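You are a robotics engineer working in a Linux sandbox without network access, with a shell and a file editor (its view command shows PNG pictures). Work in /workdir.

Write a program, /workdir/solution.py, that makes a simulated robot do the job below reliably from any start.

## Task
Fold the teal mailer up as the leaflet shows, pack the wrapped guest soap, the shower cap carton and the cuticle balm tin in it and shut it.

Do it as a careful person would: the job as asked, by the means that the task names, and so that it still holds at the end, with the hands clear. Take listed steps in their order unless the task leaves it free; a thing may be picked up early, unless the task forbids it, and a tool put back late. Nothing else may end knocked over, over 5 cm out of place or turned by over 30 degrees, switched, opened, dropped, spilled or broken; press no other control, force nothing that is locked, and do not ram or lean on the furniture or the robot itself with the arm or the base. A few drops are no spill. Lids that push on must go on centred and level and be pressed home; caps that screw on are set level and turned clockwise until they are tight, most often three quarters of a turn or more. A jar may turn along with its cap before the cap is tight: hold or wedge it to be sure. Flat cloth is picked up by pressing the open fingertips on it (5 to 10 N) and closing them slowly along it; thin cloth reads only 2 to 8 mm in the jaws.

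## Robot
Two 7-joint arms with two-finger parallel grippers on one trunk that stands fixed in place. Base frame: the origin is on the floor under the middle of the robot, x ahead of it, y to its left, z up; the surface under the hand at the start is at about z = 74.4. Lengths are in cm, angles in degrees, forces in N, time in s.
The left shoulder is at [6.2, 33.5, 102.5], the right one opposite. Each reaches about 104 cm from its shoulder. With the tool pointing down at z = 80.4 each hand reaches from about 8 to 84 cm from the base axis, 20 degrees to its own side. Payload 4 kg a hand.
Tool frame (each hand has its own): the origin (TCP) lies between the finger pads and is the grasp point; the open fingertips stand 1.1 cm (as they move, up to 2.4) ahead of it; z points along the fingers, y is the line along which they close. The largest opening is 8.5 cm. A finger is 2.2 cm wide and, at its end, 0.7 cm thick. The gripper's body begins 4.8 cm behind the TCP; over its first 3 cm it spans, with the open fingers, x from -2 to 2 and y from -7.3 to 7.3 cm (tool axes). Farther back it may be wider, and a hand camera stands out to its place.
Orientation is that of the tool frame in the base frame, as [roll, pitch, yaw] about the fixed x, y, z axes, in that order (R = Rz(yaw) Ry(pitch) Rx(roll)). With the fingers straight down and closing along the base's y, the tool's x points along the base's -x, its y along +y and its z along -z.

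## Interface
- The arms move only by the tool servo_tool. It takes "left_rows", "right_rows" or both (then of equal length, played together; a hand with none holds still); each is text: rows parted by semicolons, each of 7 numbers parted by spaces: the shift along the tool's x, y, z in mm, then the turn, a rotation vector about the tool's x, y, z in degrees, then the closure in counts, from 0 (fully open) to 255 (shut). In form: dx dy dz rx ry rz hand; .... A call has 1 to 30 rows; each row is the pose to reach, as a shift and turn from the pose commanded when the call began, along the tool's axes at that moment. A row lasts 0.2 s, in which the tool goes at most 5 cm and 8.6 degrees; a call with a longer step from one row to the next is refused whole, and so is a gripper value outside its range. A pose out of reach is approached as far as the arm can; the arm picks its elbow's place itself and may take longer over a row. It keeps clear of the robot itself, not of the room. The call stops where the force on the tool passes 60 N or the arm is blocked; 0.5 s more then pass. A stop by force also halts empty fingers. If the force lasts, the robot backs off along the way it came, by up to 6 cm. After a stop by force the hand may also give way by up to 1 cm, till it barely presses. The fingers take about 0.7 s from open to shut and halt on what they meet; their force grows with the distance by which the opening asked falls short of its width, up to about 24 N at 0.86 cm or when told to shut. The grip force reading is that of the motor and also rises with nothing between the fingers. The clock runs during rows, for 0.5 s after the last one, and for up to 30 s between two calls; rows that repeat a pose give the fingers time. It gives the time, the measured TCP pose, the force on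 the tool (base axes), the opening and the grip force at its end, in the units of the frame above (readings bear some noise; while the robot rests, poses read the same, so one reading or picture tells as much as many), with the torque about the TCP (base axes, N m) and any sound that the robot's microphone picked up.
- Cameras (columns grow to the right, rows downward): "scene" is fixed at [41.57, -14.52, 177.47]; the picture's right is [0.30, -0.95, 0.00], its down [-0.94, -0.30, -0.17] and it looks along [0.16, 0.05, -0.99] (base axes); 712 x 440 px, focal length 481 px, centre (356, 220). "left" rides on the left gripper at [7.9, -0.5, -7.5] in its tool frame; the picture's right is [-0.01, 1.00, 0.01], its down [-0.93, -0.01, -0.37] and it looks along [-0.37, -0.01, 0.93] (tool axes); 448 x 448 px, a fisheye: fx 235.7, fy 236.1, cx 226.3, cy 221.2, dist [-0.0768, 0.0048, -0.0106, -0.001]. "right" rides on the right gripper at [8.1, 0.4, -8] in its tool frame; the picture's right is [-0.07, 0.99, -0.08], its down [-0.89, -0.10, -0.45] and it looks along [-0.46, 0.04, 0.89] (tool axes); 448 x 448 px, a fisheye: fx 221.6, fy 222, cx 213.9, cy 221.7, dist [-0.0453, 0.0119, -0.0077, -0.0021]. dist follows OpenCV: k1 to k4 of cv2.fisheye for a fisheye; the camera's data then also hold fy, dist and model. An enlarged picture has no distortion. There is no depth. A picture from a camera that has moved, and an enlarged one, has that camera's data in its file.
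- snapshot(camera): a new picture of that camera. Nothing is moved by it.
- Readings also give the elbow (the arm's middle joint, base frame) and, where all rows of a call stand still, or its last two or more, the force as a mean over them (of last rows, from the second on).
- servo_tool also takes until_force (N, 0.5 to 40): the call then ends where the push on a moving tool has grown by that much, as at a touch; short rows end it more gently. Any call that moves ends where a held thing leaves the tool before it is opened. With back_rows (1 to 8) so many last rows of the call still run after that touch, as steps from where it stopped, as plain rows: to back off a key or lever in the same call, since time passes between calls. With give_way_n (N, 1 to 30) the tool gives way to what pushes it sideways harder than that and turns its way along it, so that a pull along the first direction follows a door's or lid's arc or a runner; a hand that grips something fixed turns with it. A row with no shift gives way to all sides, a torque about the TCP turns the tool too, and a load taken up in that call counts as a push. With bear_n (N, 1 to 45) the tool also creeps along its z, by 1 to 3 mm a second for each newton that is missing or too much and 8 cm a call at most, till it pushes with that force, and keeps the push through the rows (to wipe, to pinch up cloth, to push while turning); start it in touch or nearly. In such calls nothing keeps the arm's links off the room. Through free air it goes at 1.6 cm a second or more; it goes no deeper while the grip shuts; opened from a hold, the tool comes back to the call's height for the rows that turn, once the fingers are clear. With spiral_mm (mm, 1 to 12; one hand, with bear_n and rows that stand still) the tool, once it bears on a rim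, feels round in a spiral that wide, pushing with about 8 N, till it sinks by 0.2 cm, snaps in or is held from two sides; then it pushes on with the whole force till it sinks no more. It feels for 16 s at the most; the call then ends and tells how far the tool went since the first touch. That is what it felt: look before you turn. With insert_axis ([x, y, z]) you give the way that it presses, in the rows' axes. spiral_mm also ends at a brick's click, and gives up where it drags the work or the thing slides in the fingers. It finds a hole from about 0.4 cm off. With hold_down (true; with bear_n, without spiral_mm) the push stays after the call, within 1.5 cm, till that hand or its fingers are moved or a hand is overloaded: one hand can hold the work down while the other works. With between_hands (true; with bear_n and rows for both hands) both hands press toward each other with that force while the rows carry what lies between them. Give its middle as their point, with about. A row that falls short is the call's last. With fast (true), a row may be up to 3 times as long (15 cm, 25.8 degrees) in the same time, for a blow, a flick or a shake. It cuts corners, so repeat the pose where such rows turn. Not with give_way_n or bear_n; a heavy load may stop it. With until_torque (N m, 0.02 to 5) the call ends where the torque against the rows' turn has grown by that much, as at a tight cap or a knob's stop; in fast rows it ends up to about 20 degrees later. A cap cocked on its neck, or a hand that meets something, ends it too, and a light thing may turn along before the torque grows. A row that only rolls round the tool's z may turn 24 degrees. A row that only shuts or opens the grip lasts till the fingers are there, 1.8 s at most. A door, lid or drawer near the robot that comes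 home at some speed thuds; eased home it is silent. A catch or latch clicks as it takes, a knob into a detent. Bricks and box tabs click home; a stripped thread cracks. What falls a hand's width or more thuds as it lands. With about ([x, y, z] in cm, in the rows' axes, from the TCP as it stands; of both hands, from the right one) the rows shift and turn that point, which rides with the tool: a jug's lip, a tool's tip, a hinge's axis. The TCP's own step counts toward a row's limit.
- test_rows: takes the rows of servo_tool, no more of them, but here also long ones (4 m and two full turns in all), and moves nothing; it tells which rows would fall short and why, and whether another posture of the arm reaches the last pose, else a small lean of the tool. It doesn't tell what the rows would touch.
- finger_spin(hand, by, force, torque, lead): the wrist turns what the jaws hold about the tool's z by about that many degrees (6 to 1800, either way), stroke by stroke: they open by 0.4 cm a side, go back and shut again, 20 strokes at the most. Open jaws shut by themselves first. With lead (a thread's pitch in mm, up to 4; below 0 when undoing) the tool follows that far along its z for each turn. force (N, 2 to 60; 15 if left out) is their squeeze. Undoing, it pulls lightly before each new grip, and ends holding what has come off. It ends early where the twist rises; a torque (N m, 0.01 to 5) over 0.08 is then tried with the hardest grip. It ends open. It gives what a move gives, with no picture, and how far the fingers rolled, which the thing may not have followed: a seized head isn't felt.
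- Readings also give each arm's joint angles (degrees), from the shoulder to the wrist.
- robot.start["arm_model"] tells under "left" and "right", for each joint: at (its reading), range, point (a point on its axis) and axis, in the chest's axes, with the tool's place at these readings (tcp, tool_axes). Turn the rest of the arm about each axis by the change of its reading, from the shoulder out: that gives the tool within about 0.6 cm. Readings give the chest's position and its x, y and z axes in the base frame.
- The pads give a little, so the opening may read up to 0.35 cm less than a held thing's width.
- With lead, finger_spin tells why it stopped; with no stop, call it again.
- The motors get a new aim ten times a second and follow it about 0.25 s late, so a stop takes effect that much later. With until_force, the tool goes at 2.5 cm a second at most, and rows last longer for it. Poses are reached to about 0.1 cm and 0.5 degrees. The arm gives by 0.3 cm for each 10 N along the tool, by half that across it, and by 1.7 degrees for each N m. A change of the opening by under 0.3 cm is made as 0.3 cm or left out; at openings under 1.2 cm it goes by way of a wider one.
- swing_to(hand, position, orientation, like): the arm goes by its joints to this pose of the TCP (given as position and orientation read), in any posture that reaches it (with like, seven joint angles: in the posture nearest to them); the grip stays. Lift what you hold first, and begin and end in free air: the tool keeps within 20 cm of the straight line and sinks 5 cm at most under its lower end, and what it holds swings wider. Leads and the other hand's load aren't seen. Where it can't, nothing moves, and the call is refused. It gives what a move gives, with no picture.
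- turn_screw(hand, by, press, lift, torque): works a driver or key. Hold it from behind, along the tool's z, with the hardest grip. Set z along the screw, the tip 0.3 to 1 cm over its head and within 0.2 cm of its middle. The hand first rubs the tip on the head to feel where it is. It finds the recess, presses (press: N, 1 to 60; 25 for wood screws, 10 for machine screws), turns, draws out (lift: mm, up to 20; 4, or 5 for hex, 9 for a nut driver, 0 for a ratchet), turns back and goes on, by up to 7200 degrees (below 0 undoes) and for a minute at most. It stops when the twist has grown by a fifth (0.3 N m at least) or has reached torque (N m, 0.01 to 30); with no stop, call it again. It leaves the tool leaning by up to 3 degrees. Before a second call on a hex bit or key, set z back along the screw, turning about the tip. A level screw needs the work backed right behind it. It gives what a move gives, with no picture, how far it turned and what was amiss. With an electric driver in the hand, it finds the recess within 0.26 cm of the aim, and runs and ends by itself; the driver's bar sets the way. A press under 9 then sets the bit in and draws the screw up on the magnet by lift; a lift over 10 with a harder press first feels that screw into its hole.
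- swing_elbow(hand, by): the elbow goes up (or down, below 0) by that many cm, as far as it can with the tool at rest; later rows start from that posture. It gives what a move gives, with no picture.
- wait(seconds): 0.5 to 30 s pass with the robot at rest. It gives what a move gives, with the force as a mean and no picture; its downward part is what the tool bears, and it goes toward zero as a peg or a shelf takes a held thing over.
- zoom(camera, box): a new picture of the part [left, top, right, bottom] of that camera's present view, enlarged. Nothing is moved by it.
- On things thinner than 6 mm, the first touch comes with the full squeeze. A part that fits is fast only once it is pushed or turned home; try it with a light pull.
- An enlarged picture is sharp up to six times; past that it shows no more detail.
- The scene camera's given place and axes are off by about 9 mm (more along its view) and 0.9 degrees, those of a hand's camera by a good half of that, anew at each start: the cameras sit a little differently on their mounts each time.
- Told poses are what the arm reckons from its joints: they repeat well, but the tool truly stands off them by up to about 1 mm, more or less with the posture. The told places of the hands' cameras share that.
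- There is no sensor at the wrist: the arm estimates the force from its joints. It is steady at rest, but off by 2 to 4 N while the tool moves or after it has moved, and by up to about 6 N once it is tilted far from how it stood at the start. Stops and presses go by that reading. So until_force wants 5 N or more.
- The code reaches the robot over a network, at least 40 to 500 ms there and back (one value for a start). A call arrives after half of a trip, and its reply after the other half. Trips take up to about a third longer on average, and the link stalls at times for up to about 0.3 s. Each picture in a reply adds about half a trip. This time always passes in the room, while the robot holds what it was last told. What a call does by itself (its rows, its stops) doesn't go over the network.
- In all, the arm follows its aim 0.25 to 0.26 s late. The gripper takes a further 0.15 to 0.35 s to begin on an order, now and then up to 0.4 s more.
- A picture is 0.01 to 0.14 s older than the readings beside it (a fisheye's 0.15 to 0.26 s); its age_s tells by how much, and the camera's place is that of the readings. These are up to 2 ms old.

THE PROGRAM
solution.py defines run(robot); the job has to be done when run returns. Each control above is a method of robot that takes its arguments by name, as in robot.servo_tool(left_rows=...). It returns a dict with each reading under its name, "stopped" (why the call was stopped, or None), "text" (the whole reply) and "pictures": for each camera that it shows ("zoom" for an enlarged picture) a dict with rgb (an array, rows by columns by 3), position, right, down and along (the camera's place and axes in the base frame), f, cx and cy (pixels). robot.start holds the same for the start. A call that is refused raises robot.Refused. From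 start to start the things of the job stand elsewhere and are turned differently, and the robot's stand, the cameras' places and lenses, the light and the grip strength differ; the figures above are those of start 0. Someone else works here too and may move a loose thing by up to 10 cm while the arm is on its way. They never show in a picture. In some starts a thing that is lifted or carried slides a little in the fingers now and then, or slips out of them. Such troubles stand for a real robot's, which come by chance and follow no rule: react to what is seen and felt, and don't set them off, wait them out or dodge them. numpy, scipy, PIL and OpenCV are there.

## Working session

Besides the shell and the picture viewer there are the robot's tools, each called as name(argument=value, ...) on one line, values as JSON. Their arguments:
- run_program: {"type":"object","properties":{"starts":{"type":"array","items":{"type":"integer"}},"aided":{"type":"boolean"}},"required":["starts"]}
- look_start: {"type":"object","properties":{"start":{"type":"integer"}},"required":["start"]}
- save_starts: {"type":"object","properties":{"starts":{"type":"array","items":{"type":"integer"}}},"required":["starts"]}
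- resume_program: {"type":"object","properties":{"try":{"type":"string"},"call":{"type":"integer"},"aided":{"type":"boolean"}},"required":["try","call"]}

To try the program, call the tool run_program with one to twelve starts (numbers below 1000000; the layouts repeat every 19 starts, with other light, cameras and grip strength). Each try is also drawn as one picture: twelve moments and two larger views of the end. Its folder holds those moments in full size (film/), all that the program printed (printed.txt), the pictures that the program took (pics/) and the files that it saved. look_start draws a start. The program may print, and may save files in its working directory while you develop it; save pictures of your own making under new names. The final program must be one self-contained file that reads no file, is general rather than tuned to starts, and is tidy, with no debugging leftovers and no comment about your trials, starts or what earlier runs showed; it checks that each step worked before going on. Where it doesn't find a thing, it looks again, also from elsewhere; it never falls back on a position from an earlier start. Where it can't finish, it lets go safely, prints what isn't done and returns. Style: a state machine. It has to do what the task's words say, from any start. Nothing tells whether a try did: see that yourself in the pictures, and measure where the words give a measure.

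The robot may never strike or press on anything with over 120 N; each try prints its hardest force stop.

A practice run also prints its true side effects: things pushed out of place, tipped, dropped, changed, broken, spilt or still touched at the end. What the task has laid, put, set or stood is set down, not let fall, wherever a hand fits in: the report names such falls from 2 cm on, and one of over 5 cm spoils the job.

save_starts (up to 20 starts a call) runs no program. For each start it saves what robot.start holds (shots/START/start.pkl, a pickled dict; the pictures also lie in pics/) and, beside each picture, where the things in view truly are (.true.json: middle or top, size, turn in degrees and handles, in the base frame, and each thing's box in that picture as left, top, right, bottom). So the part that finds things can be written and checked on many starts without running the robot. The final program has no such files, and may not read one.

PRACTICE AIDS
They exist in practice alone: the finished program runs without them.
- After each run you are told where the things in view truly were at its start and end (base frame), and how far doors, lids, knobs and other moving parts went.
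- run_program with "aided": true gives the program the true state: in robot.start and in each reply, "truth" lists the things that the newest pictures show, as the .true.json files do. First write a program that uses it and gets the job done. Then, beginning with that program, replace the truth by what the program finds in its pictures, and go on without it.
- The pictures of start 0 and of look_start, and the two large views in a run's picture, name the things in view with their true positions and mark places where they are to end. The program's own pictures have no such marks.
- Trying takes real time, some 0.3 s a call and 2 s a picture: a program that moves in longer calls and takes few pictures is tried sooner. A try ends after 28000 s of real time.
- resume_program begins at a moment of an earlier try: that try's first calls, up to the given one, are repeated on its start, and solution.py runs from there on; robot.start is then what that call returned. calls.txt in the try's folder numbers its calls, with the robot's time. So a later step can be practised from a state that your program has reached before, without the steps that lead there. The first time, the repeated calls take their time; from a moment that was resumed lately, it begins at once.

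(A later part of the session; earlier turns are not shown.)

```bash
cd /workdir; cat src/60_items.py src/70_lid.py src/90_job.py
```

```text
# ----------------------------------------------------------------- the items

GRIP_HEIGHT, CARRY_HEIGHT = 0.45, 2.6


def hand_for(point):
    return 'left' if point[1] > 0 else 'right'


def reaching(hand, tip, heading, width):
    """Fingers down at that spot, leaning no more than the arm's reach asks for."""
    toward = bearing(SHOULDER[hand] - tip)
    for lean in sorted(range(-30, 46, 3), key=abs):
        pose = Pose(tip, attitude(heading, lean, toward), width)
        if pose.in_reach(hand):
            return pose
    raise Setback('an item lies out of reach')


def choose_grip(hand, item, place, obstacles):
    """The heading and opening that keep the fingers clear of other things and the wrist off its stop."""
    def cost(grip):
        heading, width = grip
        fingers = [place.origin + compass(heading + turn) * (width / 2 + 1.3) for turn in (-90, 90)]
        room = min([norm((finger - middle)[:2]) - radius for finger in fingers for middle, radius in obstacles] + [1.5])
        twist = wrap(heading - bearing(place.origin - SHOULDER[hand]) + 25 * OUTWARD[hand])
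        return abs(twist) / 60 + 5 * (abs(twist) > 125) + (width > item.width) * 3 - 2 * room

    if item.length == item.width:
        return min([(heading, item.width) for heading in range(0, 360, 15)], key=cost)
    return min([(place.yaw + 90 * k, item.length if k % 2 else item.width) for k in range(4)], key=cost)


def pick(arms, eyes, item, place, obstacles):
    """Looks from close by till the item is where it was last seen, then lifts it. Gives hand and heading."""
    hand, steady = hand_for(place.origin), False
    for attempt in range(7):
        heading, width = choose_grip(hand, item, place, obstacles)
        opening = min(width + 2.2, WIDE_OPEN)
        over = place.origin + (Z * 2.5 - compass(heading) * 4 if steady else Z * (9 + attempt) - compass(heading + 50 * attempt) * 6)
        arms.move(hand, reaching(hand, over, heading, WIDE_OPEN))
        x, y, z = place.origin
        found = find_item(eyes.look(hand), item, grid(z, 0.2, (x - 17, x + 17), (y - 17, y + 17)), 0.2)
        dbg_item(item, found)  #D
        was_steady, steady = steady, found is not None
        if found is not None:
            moved, place = norm(found.origin - place.origin), found
            if was_steady and moved < 1.2:
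                break
    else:
        raise Setback('the %s is not to be found from close by' % item.name)
    heading = heading if item.length == item.width else wrap(place.yaw, heading, 90)
    grip = reaching(hand, place.origin - Z * ITEM_HEIGHT, heading, opening)
    grip = grip.raised(max(GRIP_HEIGHT, grip.resting(Z).tip[2] - grip.tip[2] + 0.1))
    arms.move(hand, grip.raised(3.5), grip.raised(2.5))
    if arms.move(hand, grip, step=0.5, until_force=9):
        raise Setback('a finger came down on something beside the %s' % item.name)
    grip = grip.opened(width - 1.1)
    arms.move(hand, grip.opened(width + 1), grip.opened(width), *[grip] * 5)
    dbg(JOB, 'gripped')  #D
    arms.move(hand, grip.raised(CARRY_HEIGHT), step=1, carrying=True)
    check_load(arms, hand)
    return hand, heading


def check_load(arms, hand):
    if arms.width(hand) < arms.aim[hand].width + 0.25:
        raise Setback('the hand has come away empty')


def set_down(arms, hand, pose):
    """Lowers what the hand holds till it lies, and opens the fingers a little."""
    check_load(arms, hand)
    arms.move(hand, pose, step=0.5, until_force=8, carrying=True)
    arms.move(hand, *[arms.aim[hand].opened(min(arms.width(hand) + 1.3, WIDE_OPEN))] * 4)


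def put_aside(arms, hand, heading, spot):
    pose = reaching(hand, spot, heading, arms.aim[hand].width)
    sag = 3 * norm(pose.axes[2, :2] - arms.aim[hand].axes[2, :2])
    pose = pose.raised(arms.aim[hand].tip[2] - CARRY_HEIGHT - spot[2] + sag)
    arms.move(hand, pose.raised(CARRY_HEIGHT), step=3, carrying=True)
    set_down(arms, hand, pose)
    arms.move(hand, arms.aim[hand].backed(8))


def put_in_box(arms, hand, box, across):
    """Sets the item down near the middle of the box, the only place where the open hand fits in."""
    side, held = -OUTWARD[hand], arms.aim[hand]
    height = held.tip[2] - CARRY_HEIGHT - box.origin[2] + CARD + 3 * norm(held.axes[2, :2])

    def pose(u, v, z, heading=175):
        return box.mirrored(side).pose((u, v, z), heading + 90, width=held.width)

    arms.move(hand, pose(25, -4, height + CARRY_HEIGHT, 135), pose(16, -2, 8.5, 160), pose(across * side, -0.6, 8.5),
              pose(across * side, -0.6, 4.5), step=3, carrying=True)
    set_down(arms, hand, pose(across * side, -0.6, height))
    dbg(JOB, 'set down', box)  #D
    arms.move(hand, arms.aim[hand].raised(2.6))


def push_along(arms, hand, box, item, start):
    """Shut fingers push an item from there toward its end of the box."""
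    way, axes = np.sign(item.slot), arms.aim[hand].axes
    behind, end = start - way * (arms.aim[hand].width / 2 + 1.1), item.slot - way * (item.width / 2 + 0.65)
    arms.move(hand, *[Pose(box.point(behind, -0.6, 3.4), axes)] * 5)
    if not arms.move(hand, Pose(box.point(behind, -0.6, 0.7), axes), step=0.5, until_force=8):
        arms.move(hand, Pose(box.point(end, -0.6, 0.7), axes), step=0.6)
    arms.move(hand, Pose(box.point(0, -0.6, 4), axes), step=1.5)
    dbg(JOB, 'pushed', box)  #D


def intrusion(points, table, box):
    """How far points lie within the room that the blank and the hands need for the folding."""
    points, work = np.asarray(points)[..., :2], work_place(table, SIDES_AHEAD)
    stops = [frame.point(0, 4, 0)[:2] for frame in (box, edge_place(table)[0], work_place(table, BACK_AHEAD))]
    track = np.vstack([np.linspace(a, b, 8) for a, b in zip(stops, stops[1:])])
    swept = 28.5 - np.linalg.norm(points[..., None, :] - track, axis=-1).min(-1)
    beside = np.minimum(42 - np.abs(points[..., 1]), 10 - np.abs(points[..., 0] - work.origin[0] + 4))
    return np.maximum(np.maximum(swept, beside), 0)


def spot_aside(views, table, box, place, others):
    """The nearest bare place on the table that is out of the way, or None."""
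    hand, points = hand_for(place.origin), grid(table.origin[2], 1.0)

    def distance(point):
        return np.linalg.norm((points - point)[..., :2], axis=2)

    bare = (seen_as(views, 'table', points) + seen_as(views, 'teal', points) > 0.5) | (distance(place.origin) < 5.5)
    room = np.min([distance_inside(closed(np.uint8(bare)))] + [distance(other) - 4 for other in others], axis=0)
    depth = table.local(points)[..., 0]
    cost = distance(place.origin) + 5 * np.maximum(8 - room, 0) + 8 * intrusion(points - Y * 1.5 * OUTWARD[hand], table, box)
    cost[(room < 4) | (depth < 8) | (depth > 32) | (np.abs(distance(SHOULDER[hand]) - 48) > 18)
         | (np.abs(points[..., 1] * OUTWARD[hand] - 35) > 20)] = np.inf
    return points.reshape(-1, 3)[cost.argmin()] if np.isfinite(cost.min()) else None


# ------------------------------------------------------------------- the lid

def on_lid(frame, tip, posture, lid, tuck=0.0, wing=0.0):
    """A pose that is given from the hinge of the upright lid, carried along as its creases fold."""
    hinge = vec(0, 6.3, 5.9)
    axis = frame.direction(frame.side, 0, 0)
    pose = frame.pose(hinge + tip, *posture).turned(-Z * wing * frame.side, frame.point(*hinge + X * 8.75))
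    return pose.turned(axis * tuck, frame.point(*hinge + Z * 10.97)).turned(axis * lid, frame.point(*hinge))


def fold_wings(arms, box):
    """Each hand takes a wing and turns it in, and together they lower the wings into the box."""
    def both(stages):
        arms.together({hand: [on_lid(box.mirrored(-OUTWARD[hand]), (11.7, 0, 7.1 + up), (180, 0, 0, width), lid, wing=wing)
                              for width, up, wing, lid in stages] for hand in HANDS})

    both([(5, 9, 0, -2), (5, 0, 0, -3), (2.5, 0, 0, -3)] + [(0, 0, 0, -3)] * 4)
    dbg(JOB, 'wings taken', box, pic=True)  #D
    if not all(map(arms.holds, HANDS)):
        raise Setback('the fingers missed a wing')
    both([(0, 0, wing, 0) for wing in range(0, 99, 7)] + [(0, 0, 98, lid) for lid in range(3, 46, 7)])
    dbg(JOB, 'wings in', box, pic=True, joints=True)  #D


def leave_wing(arms, box, hand):
    pose, outward = arms.aim[hand].opened(1.5), box.direction(-OUTWARD[hand], 0, 0)
    arms.move(hand, *[pose] * 4, pose.backed(3.5), pose.backed(3.5).shifted(outward * 3), pose.shifted(outward * 8))
    dbg(JOB, 'released', box)  #D
    arms.park(hand)


def crease_tuck(arms, box, hand):
    holder, frame = OTHER[hand], box.mirrored(-OUTWARD[hand])

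    def grip(lid, tuck=0, width=0.0):
        return on_lid(frame, (5.6, 0, 13.6), (0, 80, 0, width), lid, tuck)

    leave_wing(arms, box, hand)
    arms.move(hand, frame.pose((20, -5, 20), 20, 40, 0, 3), grip(45, 0, 3).backed(7), grip(45, 0, 3), *[grip(45)] * 5)
    dbg(JOB, 'tuck taken', box, pic=True)  #D
    if not arms.holds(hand):
        raise Setback('the fingers missed the tuck flap')
    leave_wing(arms, box, holder)
    rim = box.mirrored(-OUTWARD[holder]).pose((10.1, 0, 5.85), 180, 18, 0, 5)
    arms.press({holder: [rim.shifted(frame.direction(-8, 0, 5)), rim]}, 12)
    dbg(JOB, 'rim', box)  #D
    arms.move(hand, grip(54), grip(62), *[grip(lid, (70 - lid) * 1.7) for lid in range(70, 41, -4)], *[grip(42, tuck) for tuck in range(55, 96, 8)])
    dbg(JOB, 'tuck bent', box, pic=True, joints=True)  #D
    arms.move(hand, grip(44, 75), grip(46, 60), grip(48, 44), *[grip(48, 44, 2.5)] * 4, grip(48, 44, 2.5).backed(6))
    dbg(JOB, 'tuck free', box, pic=True)  #D
    arms.park(hand)


def tuck_in(arms, box, hand):
    """One finger bends the tuck flap under while the other lowers the lid."""
    holder, frame = OTHER[hand], box.mirrored(-OUTWARD[hand])

    def astride(lid, tuck):
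        flap = frame.local(on_lid(frame, (2.5, 0.1, 14.3), [0], lid, tuck).tip)
        span = frame.local(on_lid(frame, (2.5, 0.4, 6.3), [0], lid).tip) - flap
        lean = max(0, bearing(span[1:]))
        return frame.pose(flap + vec(0, cos(lean), sin(lean)) * norm(span) / 2, 0, lean, -90, norm(span))

    arms.move(hand, astride(46, 44).shifted(frame.direction(12, 0, 5)), astride(46, 44).raised(4), astride(46, 44).raised(1))
    arms.move(hand, *[astride(46 + (tuck - 44) / 11, tuck) for tuck in range(44, 121, 4)], step=0.5)
    dbg(JOB, 'tuck under', box, pic=True)  #D
    arms.move(hand, *[astride(lid, min(120, 188 - lid)) for lid in range(54, 71, 2)], step=0.5)
    dbg(JOB, 'tuck in', box, pic=True, joints=True)  #D

    def pressing(lid, lean, width):
        top = frame.local(on_lid(frame, (2.5, 0.3, 6.3), [0], lid).tip)
        return frame.pose(top - vec(0, cos(lean), sin(lean)) * width / 2, 0, lean, -90, width)

    arms.move(hand, pressing(73, 28, 4.9), pressing(76, 15, 5.2), pressing(79, 0, 5.8), step=0.5)
    dbg(JOB, 'half', box, pic=True)  #D
    arms.move(hand, pressing(81, -12, 6), pressing(86, -14, 6), pressing(92, -14, 6), step=0.5)
    dbg(JOB, 'pressed', box, pic=True)  #D
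    arms.move(holder, *arms.letting_go(holder), arms.aim[holder].shifted(frame.direction(-10, 0, 8)))
    arms.move(hand, arms.aim[hand].raised(8))
    dbg(JOB, 'shut', box, pic=True)  #D


# --------------------------------------------------------- the state machine

BACK_AHEAD, SIDES_AHEAD, LID_AHEAD = 45, 51, 57


class Job:
    """Each state does one step, checks it and returns the next state. A setback repeats the state."""

    SETBACKS_PER_STATE, MOST_STEPS = 4, 70

    def __init__(self, robot):
        self.robot, self.arms, self.eyes = robot, Arms(robot), Eyes(robot)
        self.table = self.box = self.holder = None
        self.shape, self.packed, self.shifted = {}, [], Counter()

    def run(self):
        state, setbacks = self.survey, Counter()
        for _ in range(self.MOST_STEPS):
            log('==', state.__name__)  #D
            try:
                state = state()
            except (Setback, self.robot.Refused) as setback:
                print('%s: %s' % (state.__name__, setback))
                dbg(self, 'SETBACK %s' % setback, pic=True, joints=True)  #D
                setbacks[state.__name__] += 1
                self.back_off(self.free_hands())
                if setbacks[state.__name__] == self.SETBACKS_PER_STATE:
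                    break
            if state is None:
                print('The mailer is folded, packed and shut.')
                return
        self.back_off(HANDS)
        print('Not done: %s.' % ', '.join(self.left_to_do()))

    def left_to_do(self):
        folded = all(side + ' inner' in self.shape for side in HANDS)
        return ['folding the mailer up'] * (not folded) \
            + ['packing the ' + item.name for item in ITEMS if item not in self.packed] + ['shutting the mailer']

    # What the states share

    def free_hands(self):
        return [hand for hand in HANDS if hand != self.holder]

    def back_off(self, hands):
        """These hands set down or let go what they have, draw back along their fingers and park."""
        arms = self.arms
        for hand in hands:
            arms.preload.pop(hand, None)
            with suppress(Setback, self.robot.Refused):
                pose = arms.aim[hand]
                if 2 < pose.width < arms.width(hand) - 0.25:
                    set_down(arms, hand, pose.raised(self.eyes.height + GRIP_HEIGHT - pose.tip[2]))
            with suppress(Setback, self.robot.Refused):
                pose = arms.aim[hand].opened(2.5) if arms.holds(hand) else arms.aim[hand]
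                if pose.tip[2] < self.eyes.height + 20:
                    arms.move(hand, *[pose] * 4, pose.backed(6).raised(1), pose.backed(6).raised(8))
        with suppress(Setback, self.robot.Refused):
            arms.park(*hands)

    def observe(self, *creases, posture=ELBOW_UP):
        """Parks the free hands and brings the mailer's place and these creases' angles up to date."""
        self.arms.park(*self.free_hands(), posture=posture)
        views = self.eyes.look('scene', *self.free_hands())
        for crease in creases:
            self.shape[crease] = likeliest_angle(views, self.box, self.shape, crease, range(0, 121, 10))
        box, shape = fit_mailer(views, self.box, self.shape, creases)
        if match(views, box, shape) < 0.65 or not is_at(box, self.box, 1, 3):
            found = search_mailer(views, self.box, self.shape, 14, 40, creases=creases)
            box, shape = max((box, shape), fit_mailer(views, *found, creases), key=lambda fit: match(views, *fit))
        dbg_fit(self, views, box, shape, creases)  #D
        if match(views, box, shape) < 0.3:
            raise Setback('the mailer is not to be made out')
        self.box, self.shape = box, shape
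        return views

    def find_items(self, views, items):
        """Where these items lie on the table. For one that doesn't show, the hands look from farther out."""
        points, places = grid(self.eyes.height + ITEM_HEIGHT, 0.4), {}
        for ahead, across in ((None, None), (50, 42), (38, 24), (56, 20)):
            if ahead:
                self.arms.together({hand: [Pose((ahead, across * OUTWARD[hand], SURFACE + 28), attitude(0), WIDE_OPEN)]
                                    for hand in HANDS})
                views = self.eyes.look('scene', *HANDS)
                self.arms.park(*HANDS)
            for item in items:
                places[item] = places.get(item) or find_item(views, item, points, 0.4)
                dbg_item(item, places[item])  #D
            if all(places.values()):
                break
        return {item: place for item, place in places.items() if place}

    def take_over(self, hand):
        """This hand takes the front wall, and the one that held it lets go."""
        take_wall(self.arms, self.box, hand, self.shape['front'])
        if self.holder:
            leave_wall(self.arms, self.holder)
            self.arms.park(self.holder)
        self.holder = hand

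    def drag(self, ahead, wall):
        """The holder draws the mailer to a work place and sets the front wall to that angle."""
        self.box, self.shape['front'] = work_place(self.table, ahead), wall
        grip = wall_grip(self.box, self.holder, wall)
        self.arms.move(self.holder, grip.raised(0.15), grip, step=2.5)
        self.check_hold()

    def check_hold(self):
        if not self.arms.holds(self.holder):
            self.holder = None
            raise Setback('the front wall has slipped out of the fingers')

    # The states

    def survey(self):
        """Finds the blank and the table, feels the table's height and calibrates the cameras on the blank."""
        arms, eyes = self.arms, self.eyes
        arms.park(*HANDS)
        views = eyes.look('scene', *HANDS)
        box, _ = search_mailer(views, Frame((54, 0, SURFACE), 0), {}, 36, 180, free_height=True)
        x, y = np.clip(box.point(0, 6, 0)[:2], (44, -18), (54, 18)) if match(views, box, {}) > 0.25 else (50, 0)
        for heading, across in ((-90, 21), (45, 15)):
            arms.together({hand: [Pose((x, y + across * OUTWARD[hand], SURFACE + 27), attitude(heading * OUTWARD[hand]))]
                           for hand in HANDS})
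            views += eyes.look(*HANDS)
        arms.empty = {hand: arms.width(hand) for hand in HANDS}
        box, _ = search_mailer(views, Frame((54, 0, SURFACE), 0), {}, 36, 180, free_height=True)
        box, _ = fit_mailer(views, box, {}, free_height=True, mounts=eyes.mounts, widths=(2, 0.8, 0.3))
        log('seen T', box.origin, match(views, box, {}), arms.empty)  #D
        if match(views, box, {}) < 0.5:
            raise Setback('the flat mailer is not in sight')
        table = find_table(views, box.origin[2])
        spot = min((box.point(u, v, CARD) for u, v in PRESS_SPOTS if abs(u) < 8), key=lambda p: norm(p - table.point(17, y, 0)))
        hand = hand_for(spot)
        arms.park(OTHER[hand], posture=ELBOW_OUT)
        touch = Pose(spot, attitude(0))
        arms.move(hand, touch.raised(2.5))
        if not arms.move(hand, touch.raised(-2.5), step=0.2, until_force=7):
            raise Setback('the fingers did not meet the table')
        arms.move(hand, arms.aim[hand].raised(0.6))
        arms.settle({hand: arms.aim[hand].raised(-0.6)}, 8)
        eyes.height = arms.measured(hand).tip[2] - CARD
        arms.move(hand, *arms.letting_go(hand, 8))
        self.box, _ = fit_mailer(views, Frame((*box.origin[:2], eyes.height), box.yaw), {},
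                                 mounts=eyes.mounts, widths=(2, 0.8, 0.3, 0.15))
        self.table = find_table(views, eyes.height)
        log('T %.2f' % eyes.height, self.table.origin, self.table.yaw, eyes.mounts)  #D
        dbg_fit(self, views, self.box, {}, ())  #D
        return self.make_room

    def make_room(self):
        """Puts aside one item that lies where the folding needs room, or that crowds another."""
        views = self.observe()
        places = self.find_items(views, ITEMS)
        for item, place in sorted(places.items(), key=lambda entry: -abs(entry[1].origin[1])):
            others = {other: there for other, there in places.items() if other != item}
            crowded = any(norm(there.origin - place.origin) < 8 for there in others.values())
            if self.shifted[item] < 3 and (crowded or intrusion(place.origin, self.table, self.box) > 0.5):
                spot = spot_aside(views, self.table, self.box, place, [there.origin for there in others.values()])
                log('aside', item.name, spot)  #D
                if spot is not None and norm((spot - place.origin)[:2]) > 2:
                    self.shifted[item] += 1
                    put_aside(self.arms, *pick(self.arms, self.eyes, item, place, footprints(others)), spot)
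                    return self.make_room
        return self.slide_to_edge

    def slide_to_edge(self):
        self.observe(posture=ELBOW_OUT)
        goal, _ = edge_place(self.table)
        if is_at(self.box, goal, 1.5, 6):
            return self.raise_front_wall
        slide(self.arms, self.table, self.box, goal)
        self.arms.park(*HANDS, posture=ELBOW_OUT)
        self.box, _ = search_mailer(self.eyes.look('scene', *HANDS), goal, self.shape, 30, 180)
        return self.slide_to_edge

    def raise_front_wall(self):
        goal, lifter = edge_place(self.table)
        lift_front_wall(self.arms, self.box, lifter)
        self.shape['front'] = 68
        self.observe('front')
        return self.raise_back_wall if self.shape['front'] > 45 else self.slide_to_edge

    def raise_back_wall(self):
        if not self.holder:
            self.take_over(edge_place(self.table)[1])
        self.drag(BACK_AHEAD, 70)
        crease_back_wall(self.arms, self.box, self.holder)
        self.check_hold()
        self.shape['back'] = 55
        self.drag(SIDES_AHEAD, 85)
        self.observe('back')
        if self.shape['back'] < 30:
            raise Setback('the back wall has not stayed up')
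        self.take_over(OTHER[self.holder])
        return self.turn_ears_in

    def turn_ears_in(self):
        hand = OTHER[self.holder]
        self.drag(SIDES_AHEAD, 90)
        fold_ears(self.arms, self.box, hand)
        self.check_hold()
        ears = on_side(hand, front_ear=88, back_ear=88)
        self.shape.update(ears)
        views = self.observe('back')
        if any(likeliest_angle(views, self.box, self.shape, ear, (0, 30, 60, 88)) < 60 for ear in ears):
            raise Setback('an ear has not stayed in')
        if self.holder + ' back ear' in self.shape:
            return self.roll_first_side
        self.take_over(hand)
        return self.turn_ears_in

    def roll_first_side(self):
        hand = OTHER[self.holder]
        first_side(self.arms, self.box, hand)
        self.shape.update(on_side(hand, **ROLLED), back=88)
        self.observe()
        return self.roll_second_side

    def roll_second_side(self):
        hand, self.holder = self.holder, OTHER[self.holder]
        second_side(self.arms, self.box, hand)
        self.shape = dict(OPEN_BOX)
        self.arms.park(hand)
        return self.square_up

    def square_up(self):
        """Stands the open box where both hands reach its lid."""
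        if not self.holder:
            self.observe()
            self.take_over(hand_for(self.box.origin))
        self.drag(LID_AHEAD, OPEN_BOX['front'])
        leave_wall(self.arms, self.holder)
        self.holder = None
        return self.pack

    def pack(self):
        """Packs one more item and looks into the box for what it holds."""
        missing = [item for item in ITEMS if item not in self.packed]
        if not missing:
            return self.fold_lid
        places = self.find_items(self.observe(), missing)
        if not places:
            raise Setback('the %s is nowhere to be seen' % missing[0].name)
        item = next(iter(places))
        place = places.pop(item)
        hand, _ = pick(self.arms, self.eyes, item, place, footprints(places))
        put_in_box(self.arms, hand, self.box, 0)
        if abs(item.slot) > 2:
            push_along(self.arms, hand, self.box, item, 0)
        self.arms.move(hand, Pose(self.box.point(0, -0.6, 9), self.arms.aim[hand].axes, self.arms.aim[hand].width), Pose(self.box.point(0, 0, 14), self.arms.aim[hand].axes, 5))
        views, (x, y, z) = self.eyes.look(hand), self.box.point(0, 0, CARD + ITEM_HEIGHT)
        found = find_item(views, item, grid(z, 0.2, (x - 9, x + 9), (y - 11, y + 11)), 0.2, in_box=True)
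        dbg_item(item, found)  #D
        if not found:
            raise Setback('the %s does not show in the box' % item.name)
        self.packed.append(item)
        return self.pack

    def fold_lid(self):
        self.observe(posture=ELBOW_OUT)
        if not is_at(self.box, work_place(self.table, LID_AHEAD), 1.5, 4):
            return self.square_up
        fold_wings(self.arms, self.box)
        crease_tuck(self.arms, self.box, 'right')
        tuck_in(self.arms, self.box, 'right')
        self.shape = dict(SHUT_BOX)
        self.observe('lid', 'tuck')
        return None


def footprints(places):
    """Circles that cover these items."""
    return [(place.point(end * (item.length - item.width) / 2, 0, 0), item.width * 0.62)
            for item, place in places.items() for end in (-1, 1)]


def run(robot):
    robot = dbg_begin(robot)  #D
    job = Job(robot)
    globals()['JOB'] = job  #D
    job.run()
```

```bash
cd /workdir; cat dev/debug.py; for f in B M F L P K KK; do echo "--- $f"; cat dev/$f; done; cat dev/tv.py; cat dev/e7.py
```

```text
import builtins
np.set_printoptions(precision=1,suppress=True,linewidth=200)
def log(*a):
    with open('log.txt','a') as f: builtins.print(*a,file=f)
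TRUTH={}; FRESH=set(); DBG={}
def dbg_truth(r):
    for t in r.get('truth',[]):
        n=t['name'].replace('teal mailer ',''); TRUTH[n]=t; FRESH.add(n)
def dbg_reply(r):
    FRESH.clear(); dbg_truth(r)
    for l in r['text'].split('\n'):
        if not l.startswith(('left_','right_','t:','chest','left joint','right joint','stops so')): log('  !',l[:230])
def true_frame(z=None):
    m=TRUTH['teal mailer']
    return Frame([*m['centre'][:2],m['foot_top_z'][0] if z is None else z],m['yaw'])
class Counted:
    def __init__(s,robot): s.r=robot; s.n=0; s.start=robot.start; s.Refused=robot.Refused
    def __getattr__(s,k):
        def f(**kw):
            s.n+=1; return getattr(s.r,k)(**kw)
        return f
def dbg(job,tag,frame=None,pic=False,joints=False):
    a=job.arms; F=frame or job.box
    if pic:
        c=job.robot.start['pictures'].get('scene') or SCENE
        d=job.box.point(0,2,4)-c['position']; k=c['f']/(d@c['along']); x,y=c['cx']+k*(d@c['right']),c['cy']+k*(d@c['down'])
        dbg_truth(job.robot.zoom(camera='scene',box=[int(max(0,x-28*k)),int(max(0,y-22*k)),int(min(711,x+28*k)),int(min(439,y+22*k))]))
    o='%s #%d t=%.0f'%(tag,job.robot.n,a.reading['t'])
    for h in HANDS: o+=' |%s%s F%s w%.1f'%(h[0],F.local(a.measured(h).tip),np.round(a.force(h)@F.axes).astype(int),a.width(h))+(str(np.round(a.reading[h+'_joint angles']).astype(int)) if joints else '')
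    m=TRUTH.get('teal mailer')
    if m: o+=' |M%s %.0f %s '%(F.local(m['centre']),wrap(m['yaw']-F.yaw),m['tilt'])+' '.join('%s=%.0f'%(''.join(x[0] for x in n.split()),t['now']) for n,t in sorted(TRUTH.items()) if 'now' in t and abs(t['now'])>.6 and n in FRESH)
    log(' '.join(o.split()))
SCENE=MOCK=None
class Dummy: pass
def begin(robot,T=74.8):
    global SCENE,JOB
    j=JOB=Dummy(); j.robot=Counted(robot); j.arms=Arms(j.robot); dbg_truth(robot.start)
    if 'scene' not in robot.start.get('pictures',{}):
        r=j.robot.snapshot(camera='scene'); SCENE=r['pictures']['scene']; dbg_truth(r); j.robot.start=dict(robot.start,pictures={})
    for h in HANDS:
        if j.arms.aim[h].width<.5: j.arms.aim[h]=j.arms.aim[h].with_tcp_kept(0)
    if MOCK: T=MOCK.T
    j.box=true_frame(T); return j,j.arms,j.box,T
def arc(F,hinge,out,radius,angles,*att):
    hinge,out=vec(*hinge),vec(*out)
    return [F.pose(hinge+radius*(out*cos(a)+Z*sin(a)),*att).resting(F.direction(*(out*sin(a)-Z*cos(a)))) for a in angles]
def slide0(j,F,G):
    A=j.arms; d=wrap(G.yaw-F.yaw)*(1.0 if MOCK else 1.22); c=F.point(0,4,.2)
    spots={h:Pose(c+compass(90-d/2)*10*OUTWARD[h],attitude(-30*OUTWARD[h]-d/2)) for h in HANDS}
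    A.press({h:[spots[h]] for h in HANDS},9)
    A.together({h:[spots[h].turned(Z*d*f,c).shifted((G.point(0,4,.2)-c)*f+A.aim[h].tip-spots[h].tip) for f in np.linspace(0,1,8)[1:]] for h in HANDS},step=2.5,turn=8); dbg(j,'slid',G)
    A.together({h:A.letting_go(h,3) for h in HANDS})
PRESS=[(u,v) for u in (-18,-13,-7,0,7,13,18) for v in (-2.5,2.5)]+[(u,v) for u in (-7,0,7) for v in (8.5,14,19,24)]
def goto(j,table,G,tol,atol):
    for _ in range(6):
        j.box=F=true_frame(table.origin[2])
        if norm(F.origin-G.origin)<tol and abs(wrap(F.yaw-G.yaw))<atol: return
        slide(j.arms,table,F,G,PRESS)
def true_table(T):
    e=MOCK.edge if MOCK else (34.2,-2.2)
    return Frame((e[0],0,T),e[1])
def allang(j,tag,F=None):
    """hinge angles of all parts, through zooms on the parts"""
    F=F or j.box
    if not MOCK:
        c=j.robot.start['pictures'].get('scene') or SCENE
        for p in ((0,17,6),(0,-3,2)):
            d=j.box.point(*p)-c['position']; k=c['f']/(d@c['along']); x,y=c['cx']+k*(d@c['right']),c['cy']+k*(d@c['down'])
            dbg_truth(j.robot.zoom(camera='scene',box=[int(max(0,x-13*k)),int(max(0,y-13*k)),int(min(711,x+13*k)),int(min(439,y+13*k))]))
    dbg(j,tag,F)
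--- B
#!/bin/bash
# build: B exp.py -> experiment build; B -> final build
cd /workdir
if [ -n "$1" ]; then cat src/*.py dev/debug.py dev/$1 > solution.py; else cat src/*.py | grep -v '#D$' > solution.py; fi
python3 -c "import solution" 
--- M
#!/usr/bin/env python3
"""M exp.py [kwargs for Mock] : builds the experiment and runs it on the offline replica"""
import sys,glob,os,traceback; os.environ['OMP_NUM_THREADS']=os.environ['OPENBLAS_NUM_THREADS']='1'; sys.path.insert(0,'/workdir/dev')
import mock,numpy as np,cv2
src=''.join(open(f).read() for f in sorted(glob.glob('/workdir/src/*.py'))+['/workdir/dev/debug.py','/workdir/dev/'+sys.argv[1]])
fn='/tmp/built%d.py'%os.getpid(); open(fn,'w').write(src); G={}; exec(compile(src,fn,'exec'),G)
r=eval('mock.Mock(%s)'%(sys.argv[2] if len(sys.argv)>2 else '')); G['MOCK']=r
def log(*a):
    t=' '.join(map(str,a)); c='' if t.startswith('  !') else r.report()
    r.track.append((None,t.split('#')[0],0,0))
    if r.quiet==2:
        if 'WARN' in c: print(t.split('#')[0],c[c.index('WARN'):])
    else: print((t.split('#')[0]+t[t.index('|M'):] if r.quiet and '|M' in t else t)+('  >> '+c if c else ''))
G['log']=log
try: G['run'](r)
except Exception: print(traceback.format_exc(limit=-2)); r.quiet=0; G['dbg'](G['JOB'],'CRASH',pic=True)
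if r.frames:
    f=r.frames[-int(os.environ.get('N',4)):]; f+=[f[0]*0]*(len(f)%2); cv2.imwrite('/workdir/dev/v.png',np.vstack([np.hstack(f[i:i+2]) for i in range(0,len(f),2)]))
import pickle; pickle.dump(r.track,open('/tmp/track.pkl','wb'))
--- F
#!/bin/bash
sed -E 's/ (lbe|lfe|rbe|rfe|liw|riw|low|row|lwt|rwt)=[0-9]+//g' | cut -c1-330
--- L
#!/bin/bash
cd /workdir; date; cat $(ls -d runs/* | tail -1)/log.txt
--- P
#!/usr/bin/env python3
import sys,glob,cv2,numpy as np
pat=sys.argv[1] if len(sys.argv)>1 else 'zoom'
run=sorted(glob.glob('/workdir/runs/'+(sys.argv[2] if len(sys.argv)>2 else '')+'*'))[-1]
f=sorted(glob.glob(run+'/pics/*'+pat+'*.png'))
if len(sys.argv)>3: f=eval('f['+sys.argv[3]+']')
print(f)
a=[cv2.imread(x) for x in f]; H=440
a=[cv2.resize(x,(x.shape[1]*H//x.shape[0],H)) for x in a]
for x,n in zip(a,f): cv2.putText(x,n.split('/')[-1],(3,15),0,.5,(0,0,255),1)
rows=[[]]
for x in a:
    if sum(y.shape[1] for y in rows[-1])+x.shape[1]>1440: rows.append([])
    rows[-1].append(x)
rows=[np.hstack(r) for r in rows]; W=max(r.shape[1] for r in rows)
cv2.imwrite('/workdir/dev/v.png',np.vstack([np.pad(r,((0,0),(0,W-r.shape[1]),(0,0))) for r in rows]))
--- K
#!/usr/bin/env python3
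"""replays the last replica track kinematically for several start postures; one line per stretch between swings"""
import sys,pickle,os; os.environ['OMP_NUM_THREADS']='1'; sys.path.insert(0,'/workdir/dev')
import mock,numpy as np
st=pickle.load(open('/workdir/shots/17/start.pkl','rb')); tr=pickle.load(open('/tmp/track.pkl','rb'))
LIKES={'up':[0,20,0,95,0,70,40],'mid':[-20,20,-30,97,14,70,42],'out':[-40,35,-70,97,35,70,50],'in':[20,22,30,97,-14,70,42]}
res={}
for name,like in LIKES.items():
    arm={h:mock.Arm(st['arm_model'][h],np.array(st['chest position'])) for h in('left','right')}; cur={}; n=0
    for h,k,p,R in tr:
        if h is None:
            for c in cur.values():
                if c['n']>3: c['tags'].append(k.strip()); c['n']=0
            continue
        a=arm[h]
        if k=='swing':
            a.q=np.radians(like); a.ik(p,R.as_matrix(),60,np.radians(like)); n+=1
            cur[h]=res.setdefault((n,h),{})[name]=dict(tags=[],n=0,spin=0,mg=999,mj=0,ey=99,eY=0,ez=999,e=0); continue
        if h not in cur: continue
        q0=a.q.copy(); e=a.ik(p,R.as_matrix(),14); c=cur[h]; c['n']+=1
        mg=np.degrees(np.minimum(a.q-a.lim[:,0],a.lim[:,1]-a.q)); mg[3]=999
        if mg.min()<c['mg']: c['mg'],c['mj']=mg.min(),mg.argmin()+1
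        y=a.pts[3][1]*(1 if h=='left' else -1)
        c.update(spin=max(c['spin'],np.degrees(abs(a.q-q0).max())),ey=min(c['ey'],y),eY=max(c['eY'],y),ez=min(c['ez'],a.pts[3][2]),e=max(c['e'],e))
for (n,h),r in res.items():
    t=r['up']['tags']
    if not t: continue
    print(h[0],t[0],'..',t[-1],' | '.join('%s sp%.0f j%d:%.0f y%.0f-%.0f z%.0f%s'%(k,c['spin'],c['mj'],c['mg'],c['ey'],c['eY'],c['ez'],' E%.1f'%c['e'] if c['e']>.3 else '') for k,c in r.items()))
--- KK
#!/usr/bin/env python3
import sys,pickle,os; sys.path.insert(0,'/workdir/dev')
import mock,numpy as np
st=pickle.load(open('/workdir/shots/17/start.pkl','rb')); tr=pickle.load(open('/tmp/track.pkl','rb'))
H,N,like,every=sys.argv[1],int(sys.argv[2]),eval(sys.argv[3]),int(sys.argv[4]); a=mock.Arm(st['arm_model'][H],np.array(st['chest position'])); n=i=0
for h,k,p,R in tr:
    if h==H and k=='swing':
        n+=1; a.q=np.radians(like); a.ik(p,R.as_matrix(),60,np.radians(like))
    elif n==N and h is None: print(k)
    elif n==N and h==H:
        a.ik(p,R.as_matrix(),14); i+=1
        if i%every==0: print(*np.round(np.degrees(a.q)).astype(int),'|',*np.round(a.pts[3]).astype(int))
import sys,pickle,json,time; sys.path[:0]=['/workdir','/workdir/dev']
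from solution import *
from mock import EDGES
for s in eval(sys.argv[1]):
    st=pickle.load(open(f'shots/{s}/start.pkl','rb')); th={t['name']:t for k in (s%19,s) for c in('left','right','scene') for t in json.load(open(f'shots/{k}/pics/000_{c}.true.json'))['things']}
    t0=time.time(); V=[View(c,p,74.4) for c,p in st['pictures'].items()]; M=th['teal mailer']; T=M['foot_top_z'][0]
    b,_=search_mailer(V,Frame((54,0,74.4),0),{},36,180,free_height=True); m0=match(V,b,{}); t1=time.time()
    mo={v.camera:None for v in V}; b1,_=fit_mailer(V,b,{},free_height=True,mounts=mo,widths=(2,.8,.3,.15))
    b2,_=fit_mailer(V,Frame((*b1.origin[:2],T),b1.yaw),{},mounts=mo,widths=(2,.8,.3,.15)); t2=time.time()
    tb=find_table(V,T); o=''
    for it in ITEMS[:2]:
        f=find_item(V,it,grid(T+1.7,.4),.4); t=th[it.name]
        o+=' -' if f is None else ' %.0f'%wrap(f.yaw-t['yaw'],0,180)
    print(s,'%.2f'%DBG['edge'],'%.1f %.0f'%(tb.origin[0]-EDGES[s%19][0],tb.yaw-EDGES[s%19][1]),o)
def run(robot):
    j,A,F,T=begin(robot); j.box=B=Frame((57.6,-.4,T),-90)
    A.press({'right':[B.pose((2.5,-3.5,5.9),0,15,0).resting(Z)]},15); allang(j,'edge'); log(list(A.reading.keys())[-8:],'click' in A.heard)
    P=lambda v,z:B.pose((-4,v,z),90,35,-150)
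    A.move('left',B.pose((-20,-12,12),90,35,-150),P(-11,4.5),P(-8,4.5)); A.move('left',P(-6.5,4.5),step=.3); allang(j,'pushed'); log('click' in A.heard)
    A.move('left',P(-11,4.5),B.pose((-20,-12,12),90,35,-150)); A.move('right',*A.letting_go('right',8),B.pose((25,0,20),0,15,0)); allang(j,'end')
    A.move('right',B.pose((2,-2,10),0,15,0)); A.press({'right':[B.pose((2,-2,5.9),0,15,0).resting(Z)]},8)
    A.move('right',A.aim['right'].shifted(B.direction(0,.8,0)),step=.2); allang(j,'dragged')
    A.move('right',*A.letting_go('right',8),B.pose((25,0,20),0,15,0)); allang(j,'end')
```

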